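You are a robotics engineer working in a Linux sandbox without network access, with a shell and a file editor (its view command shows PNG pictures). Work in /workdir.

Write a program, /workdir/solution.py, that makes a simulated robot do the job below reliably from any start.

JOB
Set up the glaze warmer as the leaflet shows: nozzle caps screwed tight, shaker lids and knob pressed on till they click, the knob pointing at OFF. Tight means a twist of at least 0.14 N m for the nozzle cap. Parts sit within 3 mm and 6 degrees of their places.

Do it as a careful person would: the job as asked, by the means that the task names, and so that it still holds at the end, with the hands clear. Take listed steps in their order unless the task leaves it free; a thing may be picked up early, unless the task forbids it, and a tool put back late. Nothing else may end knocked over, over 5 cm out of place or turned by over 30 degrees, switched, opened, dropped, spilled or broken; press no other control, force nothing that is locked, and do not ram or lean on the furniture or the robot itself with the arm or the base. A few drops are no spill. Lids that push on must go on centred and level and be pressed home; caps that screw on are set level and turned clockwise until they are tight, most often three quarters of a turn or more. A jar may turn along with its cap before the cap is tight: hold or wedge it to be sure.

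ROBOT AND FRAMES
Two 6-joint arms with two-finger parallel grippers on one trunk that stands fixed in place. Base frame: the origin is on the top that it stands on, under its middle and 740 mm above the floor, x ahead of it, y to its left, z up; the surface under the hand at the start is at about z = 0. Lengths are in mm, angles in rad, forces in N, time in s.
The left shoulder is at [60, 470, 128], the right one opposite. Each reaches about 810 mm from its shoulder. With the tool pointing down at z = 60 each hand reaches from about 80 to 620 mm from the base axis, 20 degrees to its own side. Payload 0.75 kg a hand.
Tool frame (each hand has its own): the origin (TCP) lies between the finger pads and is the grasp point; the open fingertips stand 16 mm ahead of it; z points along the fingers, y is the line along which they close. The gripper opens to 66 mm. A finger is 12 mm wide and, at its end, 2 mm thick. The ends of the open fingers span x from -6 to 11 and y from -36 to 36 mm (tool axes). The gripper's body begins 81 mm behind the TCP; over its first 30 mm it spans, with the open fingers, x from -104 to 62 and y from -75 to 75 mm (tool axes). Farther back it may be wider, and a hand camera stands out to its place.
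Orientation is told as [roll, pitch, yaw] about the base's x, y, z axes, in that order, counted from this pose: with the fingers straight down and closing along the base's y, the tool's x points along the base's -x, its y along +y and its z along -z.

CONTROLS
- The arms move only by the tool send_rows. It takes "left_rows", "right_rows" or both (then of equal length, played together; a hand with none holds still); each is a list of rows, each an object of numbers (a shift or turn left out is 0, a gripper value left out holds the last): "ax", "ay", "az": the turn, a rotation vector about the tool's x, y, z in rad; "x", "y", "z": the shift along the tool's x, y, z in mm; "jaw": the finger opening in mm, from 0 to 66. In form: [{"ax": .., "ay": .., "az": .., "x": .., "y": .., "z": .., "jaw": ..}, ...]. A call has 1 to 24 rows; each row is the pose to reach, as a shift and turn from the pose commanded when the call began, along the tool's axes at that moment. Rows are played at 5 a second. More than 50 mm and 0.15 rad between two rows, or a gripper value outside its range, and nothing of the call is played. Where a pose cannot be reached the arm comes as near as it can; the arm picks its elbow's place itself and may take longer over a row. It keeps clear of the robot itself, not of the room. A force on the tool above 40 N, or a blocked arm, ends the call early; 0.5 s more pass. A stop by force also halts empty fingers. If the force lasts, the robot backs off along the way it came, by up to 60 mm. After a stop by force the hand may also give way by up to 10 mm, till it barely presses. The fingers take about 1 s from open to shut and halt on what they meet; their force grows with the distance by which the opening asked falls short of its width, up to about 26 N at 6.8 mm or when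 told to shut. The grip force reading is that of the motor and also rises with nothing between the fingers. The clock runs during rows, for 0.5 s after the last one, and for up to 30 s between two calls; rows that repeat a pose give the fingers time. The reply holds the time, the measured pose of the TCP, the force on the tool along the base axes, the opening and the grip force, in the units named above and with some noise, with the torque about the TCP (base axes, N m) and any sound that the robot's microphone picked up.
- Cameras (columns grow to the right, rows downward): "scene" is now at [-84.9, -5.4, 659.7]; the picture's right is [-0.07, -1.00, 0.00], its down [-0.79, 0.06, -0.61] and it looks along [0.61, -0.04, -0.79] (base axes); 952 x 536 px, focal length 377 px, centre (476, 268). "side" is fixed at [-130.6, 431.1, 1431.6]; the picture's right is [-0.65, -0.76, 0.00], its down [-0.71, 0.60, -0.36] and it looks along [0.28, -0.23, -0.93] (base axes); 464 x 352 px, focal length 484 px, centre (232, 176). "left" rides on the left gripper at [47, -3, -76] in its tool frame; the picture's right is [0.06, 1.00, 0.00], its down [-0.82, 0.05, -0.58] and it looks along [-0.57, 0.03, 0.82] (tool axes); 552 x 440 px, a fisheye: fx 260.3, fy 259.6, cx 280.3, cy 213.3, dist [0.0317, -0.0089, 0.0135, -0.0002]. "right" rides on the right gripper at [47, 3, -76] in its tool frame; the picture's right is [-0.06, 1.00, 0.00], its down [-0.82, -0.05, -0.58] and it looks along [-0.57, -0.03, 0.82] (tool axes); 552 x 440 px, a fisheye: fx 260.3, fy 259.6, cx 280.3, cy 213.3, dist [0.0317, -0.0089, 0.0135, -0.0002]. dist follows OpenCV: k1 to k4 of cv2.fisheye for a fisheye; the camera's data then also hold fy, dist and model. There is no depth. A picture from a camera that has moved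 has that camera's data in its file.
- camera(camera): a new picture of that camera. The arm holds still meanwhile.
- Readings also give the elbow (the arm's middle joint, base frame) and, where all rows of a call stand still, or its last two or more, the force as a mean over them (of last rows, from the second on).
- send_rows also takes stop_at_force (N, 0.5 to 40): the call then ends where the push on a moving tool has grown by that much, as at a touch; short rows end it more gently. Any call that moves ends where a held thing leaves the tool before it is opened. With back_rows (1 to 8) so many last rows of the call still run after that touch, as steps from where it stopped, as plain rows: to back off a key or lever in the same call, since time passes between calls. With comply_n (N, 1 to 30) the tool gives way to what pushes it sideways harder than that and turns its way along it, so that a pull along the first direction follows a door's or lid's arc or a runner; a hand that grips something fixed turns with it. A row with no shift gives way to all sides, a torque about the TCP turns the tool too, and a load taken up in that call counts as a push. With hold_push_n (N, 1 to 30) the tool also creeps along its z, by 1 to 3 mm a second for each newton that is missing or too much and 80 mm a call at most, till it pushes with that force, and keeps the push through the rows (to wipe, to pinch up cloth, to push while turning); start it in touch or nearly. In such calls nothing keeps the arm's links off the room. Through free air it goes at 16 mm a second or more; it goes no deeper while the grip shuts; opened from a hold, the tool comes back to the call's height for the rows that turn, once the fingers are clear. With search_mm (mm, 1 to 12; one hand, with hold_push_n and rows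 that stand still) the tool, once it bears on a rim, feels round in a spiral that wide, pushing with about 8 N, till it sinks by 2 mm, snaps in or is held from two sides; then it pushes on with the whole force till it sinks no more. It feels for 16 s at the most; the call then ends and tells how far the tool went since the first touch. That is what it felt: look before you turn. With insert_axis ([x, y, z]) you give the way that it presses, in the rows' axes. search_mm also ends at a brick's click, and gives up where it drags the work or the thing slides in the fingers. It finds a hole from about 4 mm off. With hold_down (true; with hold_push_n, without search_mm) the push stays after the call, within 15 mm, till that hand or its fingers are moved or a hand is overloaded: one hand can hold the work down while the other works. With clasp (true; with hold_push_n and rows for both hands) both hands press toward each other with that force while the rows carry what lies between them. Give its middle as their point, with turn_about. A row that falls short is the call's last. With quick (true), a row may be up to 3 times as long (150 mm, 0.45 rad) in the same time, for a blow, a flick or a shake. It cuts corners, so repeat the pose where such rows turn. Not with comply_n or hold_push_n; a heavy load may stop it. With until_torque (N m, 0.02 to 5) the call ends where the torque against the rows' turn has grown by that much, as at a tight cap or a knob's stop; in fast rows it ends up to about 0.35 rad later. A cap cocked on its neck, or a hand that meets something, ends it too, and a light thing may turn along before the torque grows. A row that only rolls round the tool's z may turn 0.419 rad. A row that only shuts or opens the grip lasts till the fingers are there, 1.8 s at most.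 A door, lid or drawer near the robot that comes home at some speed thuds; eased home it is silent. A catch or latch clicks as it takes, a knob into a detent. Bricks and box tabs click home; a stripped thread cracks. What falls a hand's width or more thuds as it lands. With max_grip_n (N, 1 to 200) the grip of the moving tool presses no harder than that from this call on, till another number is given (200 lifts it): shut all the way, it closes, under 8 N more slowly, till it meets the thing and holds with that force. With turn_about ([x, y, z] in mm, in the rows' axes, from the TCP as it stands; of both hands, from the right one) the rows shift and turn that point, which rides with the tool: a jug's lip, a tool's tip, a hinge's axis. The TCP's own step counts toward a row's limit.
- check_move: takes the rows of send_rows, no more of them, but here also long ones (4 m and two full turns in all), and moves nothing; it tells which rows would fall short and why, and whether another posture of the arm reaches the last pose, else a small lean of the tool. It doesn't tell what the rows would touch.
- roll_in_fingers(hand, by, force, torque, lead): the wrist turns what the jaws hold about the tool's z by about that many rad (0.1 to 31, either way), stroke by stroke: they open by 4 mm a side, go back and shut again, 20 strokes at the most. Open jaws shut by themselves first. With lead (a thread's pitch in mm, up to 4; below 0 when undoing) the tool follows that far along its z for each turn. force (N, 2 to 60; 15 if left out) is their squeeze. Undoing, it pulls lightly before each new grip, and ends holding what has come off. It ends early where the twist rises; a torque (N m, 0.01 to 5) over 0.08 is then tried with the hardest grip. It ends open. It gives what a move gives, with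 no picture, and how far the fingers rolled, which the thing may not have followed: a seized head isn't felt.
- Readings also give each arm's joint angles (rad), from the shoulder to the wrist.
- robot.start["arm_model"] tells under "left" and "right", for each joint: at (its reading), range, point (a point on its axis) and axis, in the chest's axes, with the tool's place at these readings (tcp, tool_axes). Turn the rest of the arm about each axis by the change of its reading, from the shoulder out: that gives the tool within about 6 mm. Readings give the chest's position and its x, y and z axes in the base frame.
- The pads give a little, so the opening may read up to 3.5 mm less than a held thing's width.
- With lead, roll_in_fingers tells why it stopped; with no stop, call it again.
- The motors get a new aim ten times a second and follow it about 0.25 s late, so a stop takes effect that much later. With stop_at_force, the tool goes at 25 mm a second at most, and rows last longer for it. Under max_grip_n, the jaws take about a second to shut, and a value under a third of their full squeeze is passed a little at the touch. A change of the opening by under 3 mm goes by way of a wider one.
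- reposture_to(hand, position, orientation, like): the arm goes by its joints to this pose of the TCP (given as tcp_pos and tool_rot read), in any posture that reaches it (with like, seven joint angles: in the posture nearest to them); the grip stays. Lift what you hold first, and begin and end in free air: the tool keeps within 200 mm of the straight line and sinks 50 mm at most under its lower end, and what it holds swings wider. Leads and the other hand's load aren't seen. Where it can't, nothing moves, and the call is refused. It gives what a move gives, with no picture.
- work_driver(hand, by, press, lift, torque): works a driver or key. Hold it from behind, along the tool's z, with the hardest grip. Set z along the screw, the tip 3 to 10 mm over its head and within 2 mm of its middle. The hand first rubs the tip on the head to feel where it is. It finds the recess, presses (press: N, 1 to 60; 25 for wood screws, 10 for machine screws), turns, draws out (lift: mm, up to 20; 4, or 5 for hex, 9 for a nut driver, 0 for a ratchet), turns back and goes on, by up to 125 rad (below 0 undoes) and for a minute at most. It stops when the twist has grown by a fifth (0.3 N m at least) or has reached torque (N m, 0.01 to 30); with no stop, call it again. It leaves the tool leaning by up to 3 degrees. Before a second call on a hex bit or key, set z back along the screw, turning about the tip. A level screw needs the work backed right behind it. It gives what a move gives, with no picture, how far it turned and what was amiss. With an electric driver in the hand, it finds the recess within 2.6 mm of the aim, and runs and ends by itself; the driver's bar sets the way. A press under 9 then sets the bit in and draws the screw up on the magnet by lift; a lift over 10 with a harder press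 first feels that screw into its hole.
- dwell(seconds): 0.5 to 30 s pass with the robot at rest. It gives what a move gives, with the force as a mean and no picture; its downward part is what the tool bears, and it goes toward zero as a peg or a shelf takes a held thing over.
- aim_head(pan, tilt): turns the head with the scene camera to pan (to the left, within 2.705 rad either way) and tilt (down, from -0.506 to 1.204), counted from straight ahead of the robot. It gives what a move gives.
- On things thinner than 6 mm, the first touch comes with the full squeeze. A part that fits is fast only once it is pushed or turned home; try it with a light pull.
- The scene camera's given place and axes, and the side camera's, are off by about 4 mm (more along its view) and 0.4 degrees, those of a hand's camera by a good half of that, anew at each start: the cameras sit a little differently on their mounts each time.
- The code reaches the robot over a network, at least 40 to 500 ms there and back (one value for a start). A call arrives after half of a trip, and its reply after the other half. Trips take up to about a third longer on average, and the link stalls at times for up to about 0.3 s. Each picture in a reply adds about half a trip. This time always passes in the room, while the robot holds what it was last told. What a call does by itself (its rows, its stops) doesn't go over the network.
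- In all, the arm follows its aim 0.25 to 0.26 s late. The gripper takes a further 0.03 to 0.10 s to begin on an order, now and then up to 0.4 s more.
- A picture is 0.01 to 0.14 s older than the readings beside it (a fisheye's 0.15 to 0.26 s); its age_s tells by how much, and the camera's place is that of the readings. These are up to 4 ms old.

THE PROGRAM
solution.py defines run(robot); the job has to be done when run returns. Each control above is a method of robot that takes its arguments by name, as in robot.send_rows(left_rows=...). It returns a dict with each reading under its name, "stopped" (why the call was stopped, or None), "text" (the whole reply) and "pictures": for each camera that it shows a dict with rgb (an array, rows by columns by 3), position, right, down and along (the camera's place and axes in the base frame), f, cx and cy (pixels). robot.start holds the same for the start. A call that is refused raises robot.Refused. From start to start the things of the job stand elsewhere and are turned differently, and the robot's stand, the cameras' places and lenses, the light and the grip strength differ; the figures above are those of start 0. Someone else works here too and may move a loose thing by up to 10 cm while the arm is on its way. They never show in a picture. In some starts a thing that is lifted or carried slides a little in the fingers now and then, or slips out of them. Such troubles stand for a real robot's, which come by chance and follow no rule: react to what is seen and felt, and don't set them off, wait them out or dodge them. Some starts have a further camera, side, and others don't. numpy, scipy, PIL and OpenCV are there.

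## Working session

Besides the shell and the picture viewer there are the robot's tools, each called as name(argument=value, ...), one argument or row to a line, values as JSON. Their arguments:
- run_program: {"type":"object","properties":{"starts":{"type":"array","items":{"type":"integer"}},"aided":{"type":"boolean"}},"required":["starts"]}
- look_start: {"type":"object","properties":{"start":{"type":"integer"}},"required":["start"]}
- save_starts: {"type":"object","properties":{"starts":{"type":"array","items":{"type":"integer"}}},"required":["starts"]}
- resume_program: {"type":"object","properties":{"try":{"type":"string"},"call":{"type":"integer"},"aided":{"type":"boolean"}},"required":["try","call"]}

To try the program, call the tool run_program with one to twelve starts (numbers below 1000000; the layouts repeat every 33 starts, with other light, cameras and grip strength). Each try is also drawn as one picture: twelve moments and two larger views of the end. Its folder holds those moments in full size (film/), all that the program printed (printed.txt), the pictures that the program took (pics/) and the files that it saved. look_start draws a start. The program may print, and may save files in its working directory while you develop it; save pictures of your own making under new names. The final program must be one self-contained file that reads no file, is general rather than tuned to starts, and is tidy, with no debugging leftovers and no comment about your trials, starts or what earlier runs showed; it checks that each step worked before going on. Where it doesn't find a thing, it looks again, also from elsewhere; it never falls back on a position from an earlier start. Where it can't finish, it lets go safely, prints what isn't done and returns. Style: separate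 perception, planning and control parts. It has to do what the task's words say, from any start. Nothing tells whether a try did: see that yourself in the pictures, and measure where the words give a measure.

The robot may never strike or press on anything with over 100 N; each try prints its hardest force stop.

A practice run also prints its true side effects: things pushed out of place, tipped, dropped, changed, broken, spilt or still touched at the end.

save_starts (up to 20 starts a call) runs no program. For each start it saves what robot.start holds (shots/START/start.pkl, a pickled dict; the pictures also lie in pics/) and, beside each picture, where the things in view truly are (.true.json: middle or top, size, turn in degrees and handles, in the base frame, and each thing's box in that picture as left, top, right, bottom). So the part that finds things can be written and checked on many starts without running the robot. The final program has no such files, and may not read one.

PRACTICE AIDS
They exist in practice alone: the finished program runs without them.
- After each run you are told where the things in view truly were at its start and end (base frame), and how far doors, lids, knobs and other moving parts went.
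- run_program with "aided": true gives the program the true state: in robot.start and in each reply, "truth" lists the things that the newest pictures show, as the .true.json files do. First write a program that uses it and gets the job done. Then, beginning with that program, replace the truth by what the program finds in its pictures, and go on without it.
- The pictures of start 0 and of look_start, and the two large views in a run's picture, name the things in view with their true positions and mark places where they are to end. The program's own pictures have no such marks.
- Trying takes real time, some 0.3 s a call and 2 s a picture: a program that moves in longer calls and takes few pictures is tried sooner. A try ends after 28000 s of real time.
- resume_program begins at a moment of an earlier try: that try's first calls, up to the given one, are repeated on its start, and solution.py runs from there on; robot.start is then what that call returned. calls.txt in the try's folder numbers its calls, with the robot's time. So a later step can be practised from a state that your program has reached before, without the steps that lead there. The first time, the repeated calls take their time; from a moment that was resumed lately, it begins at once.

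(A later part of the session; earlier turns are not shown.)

```bash
cd /workdir && cat src/b_models.py && sed -n 1,279p src/c_picture.py | grep -n "def \|class \|\"\"\"" 
```

```text
DOWN = np.diag([-1.0, 1.0, -1.0])
PINCH = np.array([3.7, 0.0, 11.0])
TOWARD_CAMERA = unit([43, 0, -87])
FULL_GAP, EMPTY_GAP = 66.0, 1.5
FISHEYE_CIRCLE = 280
GRIPPER_ROW = 405
EDGE_SLOPE = 0.05


@dataclass(eq=False)
class Grip:
    """A way to hold a part: the tool's pose in the part's frame, the width held, and a penalty."""
    pose: np.ndarray
    width: float
    cost: float


def grips(point, width, headings, tilts, cost=0.0):
    """Grips that pinch a part at `point`, from above and leaning to either side (degrees)."""
    rotations = [turn(Z * angle * DEG) @ turn(Y * tilt * DEG) @ DOWN
                 for angle in headings for tilt in sorted({*tilts, *np.negative(tilts)})]
    return [Grip(pose(rotation, point - rotation @ PINCH), width, cost) for rotation in rotations]


def side_on(choices, penalty, blind=20 * DEG):
    """The grips, with a penalty on those in which the hand's camera sees the part end-on."""
    return [Grip(grip.pose, grip.width, grip.cost + penalty * (grip.pose[2, :3] @ TOWARD_CAMERA > np.cos(blind)))
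            for grip in choices]


@dataclass(eq=False)
class Kind:
    """A sort of thing.  Its frame has the origin under its middle and z up as it is mounted."""
    name: str
    solids: list
    colour: int
    bounds: list                    # rounded boxes that enclose it: x0, x1, y0, y1, z0, z1, corner radius
    folds: int = 1                  # how many turns about z leave it as it is; ROUND for all
    rests: tuple = ((0, 0),)        # how it can lie on a level top: tilt and spin in degrees
    grips: list = field(default_factory=list)
    squat: bool = False             # whether it falls back onto its foot when let go at a slant

    def __post_init__(self):
        self.bounds = np.array(self.bounds, float)
        self.rests = [turn(Y * tilt * DEG) @ turn(Z * spin * DEG) for tilt, spin in self.rests]
        self.spins = np.array([pose(turn(Z * 2 * np.pi * k / self.folds)) for k in range(self.folds)])
        corners = np.vstack([solid.corners for solid in self.solids])
        self.centre = (corners.min(0) + corners.max(0)) / 2
        self.radius = length(corners - self.centre).max()
        self.shell = corners[ConvexHull(corners).vertices]
        edges = np.vstack([solid.points for solid in self.solids])
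        self.outside = np.r_[farthest_apart(self.shell, 32), farthest_apart(edges, 72)]


def nearest_spin(kind, place, like):
    """Among the poses that leave a thing just as `place` does, the one nearest to `like`."""
    relative = place[:3, :3].T @ like[:3, :3]
    spin = np.arctan2(relative[1, 0] - relative[0, 1], relative[0, 0] + relative[1, 1])
    return place @ pose(about(2, spin if kind.folds == ROUND else spin - wrapped(spin, 2 * np.pi / kind.folds)))


ROUND = 24
LEANS = (0, 15, 30, 45, 60, 75, 90, 110, 130)

INSERT = Kind(
    "water insert",
    [lathe([(0, 0, PAN), (4, 0, PAN, 107.5, 34), *arc(3, 59.6, 1, 0, 180, PAN, 107.5, 34), (0, 4, PAN, 107.5, 34),
            (0, 4, PAN)], steps=2, pitch=4.1),
     *[lathe([(1.5, 59.6, PAN, 15.9, 0), *arc(0, 84.5, 1.5, 0, 90, PAN, 15.9, 0)], (0, y, 0), 2) for y in (-36.2, 36.2)]],
    PAN, [(-111.5, 111.5, -38, 38, 0, 52, 0), (-111.5, 111.5, 35.5, 38, 0, 61, 0), (-111.5, 111.5, -38, -35.5, 0, 61, 0),
          (-111.5, -109, -38, 38, 0, 61, 0), (109, 111.5, -38, 38, 0, 61, 0), (-17.5, 17.5, 34.5, 38, 0, 86, 0),
          (-17.5, 17.5, -38, -34.5, 0, 86, 0)], folds=2,
    grips=grips((0, 36.2, 72), 4, (0, 180), (0, 12, 24)))

WELLS = (-74.8, -15, 44.9)
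PLATE = Kind(
    "well plate",
    [blocks([(1, -107.4, 107.4, -33.2, 33.2, 0, 3.8), (0, 85.7, 91.7, -3, 3, 0, 3.8)]
            + [(0, x - 21.7, x + 21.7, -21.7, 21.7, 0, 3.8) for x in WELLS]
            + [(1, x - 2.5, x + 2.5, -17.5, 17.5, 0, 22) for x in (-45, 15)], BLACK, 4.1)],
    BLACK, [(-108, 108, -34, 34, 0, 4, 0), (-48, -42, -18, 18, 0, 22, 0), (12, 18, -18, 18, 0, 22, 0)],
    grips=grips((15, 0, 14), 5, (90, 270), (0, 12, 24)) + grips((-45, 0, 14), 5, (90, 270), (0, 12, 24), 2))


def bottle(name, colour):
    profile = [(0, 0, colour), (9.6, 0, colour, 11.4, 11.4), (9.6, 83.5, WHITE, 11.4, 11.4), (9.6, 92, WHITE, 11.4, 11.4),
               (11, 99, WHITE, 8.2, 8.2), (15, 103, WHITE), (15.8, 106, WHITE), (11.9, 106, WHITE),
               *arc(10.6, 116.7, 1.3, 0, 180, WHITE), (9.3, 114.6, colour), (0, 114.6, colour)]
    return Kind(f"{name} bottle", [lathe(profile, steps=5)], colour,
                [(-21, 21, -21, 21, 0, 102, 9), (-13, 13, -13, 13, 0, 118, 13)], folds=4, rests=((0, 0), (90, 0)),
                grips=side_on(grips((0, 0, 84), 42, (0,), LEANS[:3]) + grips((0, 0, 68), 42, (0,), LEANS[2:]), 2)
                + grips((0, 0, 42), 42, (0,), LEANS[4:]) + grips((0, 0, 25), 42, (0,), LEANS[4:], 4)
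                + grips((0, 0, 11), 42, (0,), LEANS[6:], 8))


def shaker(name, colour):
    profile = [(0, 0, colour), (19.95, 0, colour), (19.95, 44.5, WHITE), (19.95, 51.7, WHITE), (17.9, 51.7, WHITE),
               *arc(16.9, 59, 1, 0, 180, WHITE), (15.9, 54, colour), (0, 54, colour)]
    return Kind(f"{name} shaker", [lathe(profile)], colour, [(-20, 20, -20, 20, 0, 60, 20)], folds=ROUND,
                rests=((0, 0), (90, 0)), grips=side_on(grips((0, 0, 36), 40, (0,), LEANS), 2))


BOTTLES = [bottle("chocolate", BROWN), bottle("strawberry", PINK), bottle("pandan", GREEN)]
SHAKERS = [shaker("red", RED), shaker("yellow", YELLOW), shaker("blue", BLUE)]

CAP_GRIP = (0, 0, 9), 32.6
CAP = Kind(
    "nozzle cap",
    [lathe([(r, z, WHITE) for r, z in
            ((0, 14), (13.5, 14), (13.5, 0), (16.2, 0), (15.9, 15.8), (6, 16.1), (2, 42), (0, 42))])],
    WHITE, [(-16.5, 16.5, -16.5, 16.5, 0, 17, 16.5), (-5, 5, -5, 5, 0, 42, 5)], folds=ROUND,
    rests=((0, 0), (90, 0), (117, 0)), grips=grips(*CAP_GRIP, (0,), LEANS + (7,)), squat=True)

LID = Kind(
    "shaker lid",
    [lathe([(r, z, STEEL) for r, z in ((0, 0), (21.5, 0), (21.5, 13.1), (16.5, 16), (0, 16))], steps=8)],
    STEEL, [(-21.5, 21.5, -21.5, 21.5, 0, 16, 21.5)], folds=ROUND,
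    grips=grips((0, 0, 8), 43, (0,), LEANS[:4]), squat=True)
# The lid's top has one hole in the middle and two rings of holes round it.
LID_TOP, HOLE_PITCH = 16.0, 6.0

THERMOMETER = Kind(
    "thermometer",
    [lathe([(r, z, STEEL) for r, z in
            ((0, 0), (1.2, 0), (2.4, 12), (2.4, 42), (7, 42), (7, 66.5), (16.2, 66.5), (16.2, 77), (0, 77))], steps=6)],
    STEEL, [(-16.5, 16.5, -16.5, 16.5, 66, 77, 16.5), (-7, 7, -7, 7, 42, 66, 7), (-3, 3, -3, 3, 0, 42, 3)],
    folds=ROUND, rests=((77.3, 0),), grips=side_on(grips((0, 0, 71.5), 33, (0,), LEANS + (38,)), 6, 35 * DEG))

KNOB = Kind(
    "heat knob",
    [lathe([(0, 0, BLACK), (16, 0, BLACK), (16, 5.2, BLACK), (0, 5.2, BLACK)]),
     hull([(x, y, z) for x, y in ((-15.2, -6), (-15.2, 6), (9.2, -6), (9.2, 6), (18.4, 0)) for z in (5.2, 21)], BLACK),
     patch(1.5, 16, -1.7, 1.7, 21.2, WHITE)],
    BLACK, [(-16, 16, -16, 16, 0, 6, 16), (-15, 19, -6.5, 6.5, 0, 21, 3)], rests=((0, 0), (121, 90), (121, -90)),
    grips=grips((0, 0, 14), 12.4, (0, 180), LEANS[:6])
    + grips((0.5, 0, 6), 33.5, (55, 72, 90, 108, 125, -55, -72, -90, -108, -125), LEANS[4:] + (150,), 2),
    squat=True)

BOARD_TOP, DECK_TOP, WARMER_TOP = 12.0, 44.0, 92.0
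RINGS = [(-53.2, y, DECK_TOP) for y in (98.2, 38.2, -21.8)]
SHAFT = (-44.1, -92, DECK_TOP)

WARMER = Kind(
    "warmer",
    [blocks([(1, -89.6, 89.6, -134, 134, BOARD_TOP, DECK_TOP), (1, -5.2, 89.6, -134, 134, BOARD_TOP, WARMER_TOP - 0.3),
             (0, 3.2, 81, -113.4, 113.4, 34, WARMER_TOP - 0.3)], CREAM, 4),
     *[lathe([(24.6, 0, kind.colour), (24.6, 11, kind.colour), (20.7, 11, kind.colour), (20.7, 0, kind.colour)], place)
       for place, kind in zip(RINGS, SHAKERS)],
     *[Solid([[(-5.4, y + 15, 80.3), (-5.4, y - 15, 80.3), (-5.4, y - 15, 87.5), (-5.4, y + 15, 87.5)]], kind.colour)
       for y, kind in zip((75, 15, -45), BOTTLES)],
     patch(-85.9, -9.5, -126.5, -57, DECK_TOP + 0.3, BLACK),
     lathe([(7.9, 0, STEEL), (7.9, 1.6, STEEL), (2.4, 1.6, STEEL), (2.4, 12.2, STEEL), (0, 12.2, STEEL)], SHAFT, 4),
     lathe([(10, 0, WOOD, 144.7, 409.6), (10, BOARD_TOP, WOOD, 144.7, 409.6), (0, BOARD_TOP, WOOD)], (50, 0, 0), 3, 7.3),
     lathe([(12, BOARD_TOP, WOOD), (12, 58, WOOD), (3.5, 58, BLACK), (0, 58, BLACK)], (170, -330, 0), 5)],
    CREAM, [(-105, 205, -420, 420, 0, BOARD_TOP, 10), (20, 70, 190, 380, 0, 20, 0), (-90, 90, -135, 135, 0, DECK_TOP, 0),
            (-6, 90, -135, 135, 0, WARMER_TOP, 0), (158, 182, -342, -318, 0, 58, 12), (-47, -41, -95, -89, 0, 56, 3),
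            *[(x - 24.5, x + 24.5, y - 24.5, y + 24.5, 0, z + 11, 24.5) for x, y, z in RINGS]])
GROUND_BOXES = 4

LEAFLET = Kind(
    "leaflet", [hull([(x, y, z) for y in (-211, 211) for x, z in ((0, 0), (0, 304), (2, 0), (2, 304))], UNKNOWN, 6.1)],
    UNKNOWN, [(0, 160, -212, 212, 0, 305, 0)])
LEAFLET_POSE = pose(turn(Y * 0.5), (219, 0, 0))

# The table top, the wall to the left of the warmer and the wall behind it, in the warmer's frame.
TABLE_TOP = patch(-700, 420, -1200, 625, 0, TABLE, 500)
ROOM_BOUNDS = np.array([(-2e3, 2e3, -2e3, 2e3, -500, 0, 0), (-2e3, 2e3, 617, 2e3, 0, 2e3, 0), (415, 2e3, -2e3, 2e3, 0, 2e3, 0)])

# The finger on the tool's +y side, with y counted from its pad, as two convex pieces.
FINGER = [np.array([(8.6, 0, 16.5), (-1.2, 0, 16.5), (8.6, 2.2, 16.5), (-1.2, 2.2, 16.5),
                    (-27.5, 7.3, -55), (-21, 23, -55), (19, 23.3, -34), (19, 5, -34)]),
          np.array([(x, y, z) for y in (6, 25.5) for x, z in ((20, -36), (28, -47), (29, -55), (21, -82), (-17, -82), (-17, -55))])]
FINGER_SOLIDS = [hull(points, BLACK, 6) for points in FINGER]
# Pieces of a finger's silhouette in its hand's camera, each with the finger on its right.
FINGER_LINES = np.array([[(14.7, 14.8, -13.4), (9.4, 3.9, 12.6)], [(6.2, 0, 16.6), (1.2, 0, 16.6)],
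                         [(-3.3, 0.6, 10.8), (-25, 6.6, -48.2)]])
# Boxes round the rest of the gripper in the tool's frame: rail, camera, bracket and motor.
GRIPPER_BOXES = [(-32, 32, -75, 75, -125, -81), (33, 62, -17, 17, -110, -66), (-104, -30, -30, 30, -150, -88),
                 (-40, 40, -42, 42, -215, -120)]
# Upright cylinders round the arms' feet and the head's mast: x, y, radius and height.
ROBOT_POSTS = [(60, 470, 110, 22), (60, -470, 110, 22), (60, 470, 75, 160), (60, -470, 75, 160),
               (-80, 470, 95, 75), (-80, -470, 95, 75), (0, 0, 52, 45), (-10, 0, 28, 140), (-40, 0, 30, 280)]
MAST = (-45, 0, 45, 720)


class Chain:
    """The kinematics of one arm: waist, shoulder, elbow, forearm roll, wrist pitch and wrist roll."""
    UPPER, CRANK, FORE, HAND = 305.85, 0.19595, 300.0, 199.74
    LOW = np.array([-2.9, -1.7, 0.45, -2.6, 0.25, -2.94])
    HIGH = np.array([2.9, 1.2, 2.9, 2.6, 2.16, 2.94])

    def __init__(self, shoulder):
        self.shoulder = np.asarray(shoulder, float)
        self.sense = -np.sign(self.shoulder[1])

    def links(self, joints):
        """The tool's pose, the joints' axes, and a point on each axis."""
        waist, shoulder, elbow, roll, pitch, wrist = np.moveaxis(joints, -1, 0)
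        base = about(2, self.sense * waist)
        forearm = base @ about(1, shoulder + elbow) @ about(2, self.sense * roll)
        tool = forearm @ about(1, pitch) @ about(2, self.sense * wrist)
        middle = self.shoulder + self.UPPER * (base @ about(1, shoulder + self.CRANK))[..., 2]
        end = middle + self.FORE * forearm[..., 2]
        axes = [self.sense * base[..., 2], base[..., 1], base[..., 1],
                self.sense * forearm[..., 2], forearm[..., 1], self.sense * tool[..., 2]]
        start = np.broadcast_to(self.shoulder, end.shape)
        return pose(tool, end + self.HAND * tool[..., 2]), np.stack(axes, -2), np.stack([start, start, middle, end, end, end], -2)

    def forward(self, joints):
        return self.links(joints)[0]

    def jacobian(self, joints, point=None):
        """The twist about `point` (or the tool's origin) per radian of each joint."""
        tool, axes, places = self.links(joints)
        return np.c_[axes, cross(axes, (tool[:3, 3] if point is None else point) - places)].T

    def solve(self, tools):
        """Joint angles for tool poses.  Out of reach, the elbow's angle falls below its range."""
        reach = tools[..., :3, 3] - self.HAND * tools[..., :3, 2] - self.shoulder
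        span = length(reach)
        waist = np.arctan2(reach[..., 1], reach[..., 0])
        bend = np.arccos(np.clip((span ** 2 - self.UPPER ** 2 - self.FORE ** 2) / (2 * self.UPPER * self.FORE), -1, 1))
        lean = np.arccos(reach[..., 2] / span) - np.arctan2(self.FORE * np.sin(bend), self.UPPER + self.FORE * np.cos(bend))
        rest = np.swapaxes(about(2, waist) @ about(1, lean + bend), -1, -2) @ tools[..., :3, :3]
        beyond = np.maximum(span - self.UPPER - self.FORE, 0) / 100
        return np.stack([self.sense * waist, lean - self.CRANK, bend + self.CRANK - beyond,
                         self.sense * np.arctan2(rest[..., 1, 2], rest[..., 0, 2]),
                         np.arccos(np.clip(rest[..., 2, 2], -1, 1)),
                         self.sense * np.arctan2(rest[..., 2, 1], -rest[..., 2, 0])], axis=-1)

    def slack(self, joints):
        """How far the joints are from their nearest limit; negative beyond it."""
        return np.minimum(joints - self.LOW, self.HIGH - joints).min(-1)
6:def sample(image, pixels):
7:    """The image's values at pixel positions of shape (n, m, 2), interpolated."""
11:def nearest(image, pixels):
12:    """The image's values at the pixels nearest to these positions."""
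17:def disc(radius):
21:def tones_of(rgb):
22:    """Log brightness and two log colour ratios, freed of the camera's exposure and colour cast by
23:    means of the table top and the board."""
35:class Palette:
36:    """How likely each colour is for each material, tabulated over a grid of tones."""
39:    def __init__(self):
50:    def index(self, tones):
59:def camera_pose(data):
64:class Picture:
65:    """One camera picture with its lens and the camera's pose (x right, y down, z along the view)."""
67:    def __init__(self, data):
84:    def eye(self):
87:    def _bend(self, angle):
92:    def project(self, points):
95:    def image_of(self, local):
103:    def rays(self, pixels):
115:    def shows(self, pixels):
116:        """Whether these pixels lie in the usable part of the picture."""
120:    def scale_at(self, point):
121:        """Pixels per mm at a point."""
126:class Contour:
127:    """The lines that a body draws in a picture, and the picture's edges beside them."""
130:    def __init__(self, picture, body, others=(), limit=260):
150:    def __len__(self):
153:    def trace(self):
154:        """Pixel positions and unit normals of the contour's pieces at the present poses."""
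159:    def scan(self, reach):
160:        """Finds the edges within `reach` pixels across each piece: their offsets and strengths (0 to 1)."""
179:    def match(self, blur):
180:        """For each piece, the way to its likeliest edge (pixels), the weight of that match, and how
181:        the piece moves across the picture per mm."""
188:    def support(self, blur=1.2):
189:        """The share of the contour that lies on edges of the picture.  Creases may well be invisible."""
197:class Holes:
198:    """The dark holes in a lid's top as they show in a picture; they are matched like a contour."""
201:    def __init__(self, picture, body):
222:    def __len__(self):
225:    def match(self, blur):
230:def displacement(contour):
231:    """Where a contour's points are now, how far they have moved across it in the picture since it was
232:    scanned, and how far they move per mm."""
239:def fit(pairs, free, scenery, blurs, ties=(), means=None):
240:    """Moves the `free` pictures and bodies so that the contours of the (picture, body) `pairs` come to
243:    the gradient and the value, in standard deviations, of a quantity that should be zero."""
```

```bash
cd /workdir && echo "def wanted(seat): return True" > dev/exp.py && for f in runs/008_start*/notes.txt; do echo $f; grep TURN $f | awk '{t=$0; n=split(t,a," "); for(i=1;i<=n;i++) if(a[i]=="twist") tw=a[i+1]; for(i=1;i<=n;i++) if(a[i]=="lag") an=a[i-1]; printf "%s:%s ", an, tw} END{print ""}' | fold -w 4000; done | cut -c1-1500; cat dev/ed.py; sed -n 1,30p src/a_geometry.py
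```

```text
runs/008_start0/notes.txt
1.39:0.08 1.81:-0.02 3.20:0.11 4.59:0.07 5.68:0.07 5.68:-0.01 7.08:0.05 8.48:0.00 8.48:0.02 1.40:0.05 2.80:0.06 4.20:0.05 5.60:0.02 5.60:0.02 7.00:0.06 8.40:0.08 8.54:0.09 8.69:0.05 8.84:0.07 8.98:0.05 9.14:0.06 9.28:0.05 9.43:0.10 9.57:0.10 9.72:0.08 9.87:0.07 10.02:0.06 10.16:0.10 10.31:0.06 10.45:0.05 10.60:0.06 10.75:0.06 10.90:0.07 11.04:0.09 11.19:0.08 11.19:-0.02 11.34:0.04 11.49:0.06 11.63:0.08 11.78:0.05 11.93:0.07 12.08:0.06 12.22:0.10 12.37:0.16 12.51:0.14 12.64:0.21 12.77:0.31 12.90:0.38 13.03:0.33 13.17:0.15 13.31:0.23 13.31:0.18 1.39:0.07 2.79:0.07 4.18:0.04 5.57:0.07 5.57:-0.02 6.96:0.07 8.36:0.05 9.75:0.07 11.14:0.06 11.14:-0.00 12.52:0.22 13.91:0.12 13.91:0.15 
runs/008_start19/notes.txt

runs/008_start28/notes.txt
1.40:0.05 2.79:0.06 4.19:0.08 5.58:0.06 5.58:0.01 6.98:0.05 7.87:-0.02 9.27:0.02 9.27:0.05 1.40:0.07 2.81:0.02 4.20:0.06 5.61:0.09 5.61:-0.03 7.01:0.07 8.40:0.11 8.55:0.06 8.70:0.06 8.85:0.07 8.99:0.05 9.14:0.06 9.29:0.09 9.43:0.06 9.58:0.06 9.72:0.11 9.87:0.12 10.01:0.09 10.16:0.05 10.31:0.07 10.45:0.08 10.60:0.06 10.75:0.10 10.90:0.07 11.05:0.04 11.05:-0.03 11.20:0.03 11.35:0.05 11.50:0.05 11.65:0.06 11.80:0.05 11.95:0.08 12.09:0.06 12.24:0.09 12.39:0.18 12.53:0.25 12.66:0.33 12.79:0.37 12.90:0.62 13.02:0.47 13.02:0.43 1.39:0.05 2.78:0.09 4.17:0.07 5.56:0.05 5.56:0.04 6.95:-0.01 8.35:0.06 9.74:0.10 11.14:0.10 11.14:0.00 12.52:0.25 13.89:0.36 13.89:0.28 
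runs/008_start6/notes.txt

import glob
def _f(p): return glob.glob('/workdir/src/'+(p+'m' if p=='b_' else p)+'*.py')[0] if '/' not in p else p
def sub(p,a,b):
    p=_f(p); s=open(p).read()
    if s.count(a)!=1: return print('EDIT FAILED',p,s.count(a),a[:90])
    open(p,'w').write(s.replace(a,b))
def between(p,a,b,new):
    p=_f(p); s=open(p).read()
    if s.count(a)!=1 or b and b not in s[s.index(a)+1:]: open('/tmp/failed_edit.txt','w').write(new); return print('EDIT FAILED (text in /tmp/failed_edit.txt)',p,s.count(a),a[:90])
    i=s.index(a); j=s.index(b,i+1) if b else len(s); open(p,'w').write(s[:i]+new+s[j:])
"""Sets up the glaze warmer as its leaflet shows.

Lengths are in mm, angles in rad.  A pose is a 4 x 4 matrix.  A twist is a turn (rotation vector)
about a pose's own origin followed by a shift, both along the axes of the outer frame.

The file has five parts: geometry, models of the things, perception, planning and control, and
the job that ties them together.
"""
import contextlib
import functools
import itertools
from dataclasses import dataclass, field

import cv2
import numpy as np
from scipy.linalg import block_diag
from scipy.optimize import least_squares
from scipy.spatial import ConvexHull
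from scipy.spatial.distance import cdist
from scipy.spatial.transform import Rotation

# ======================================================================================
# Geometry
# ======================================================================================

X, Y, Z = np.eye(3)
DEG = np.pi / 180


def turn(vector):
```

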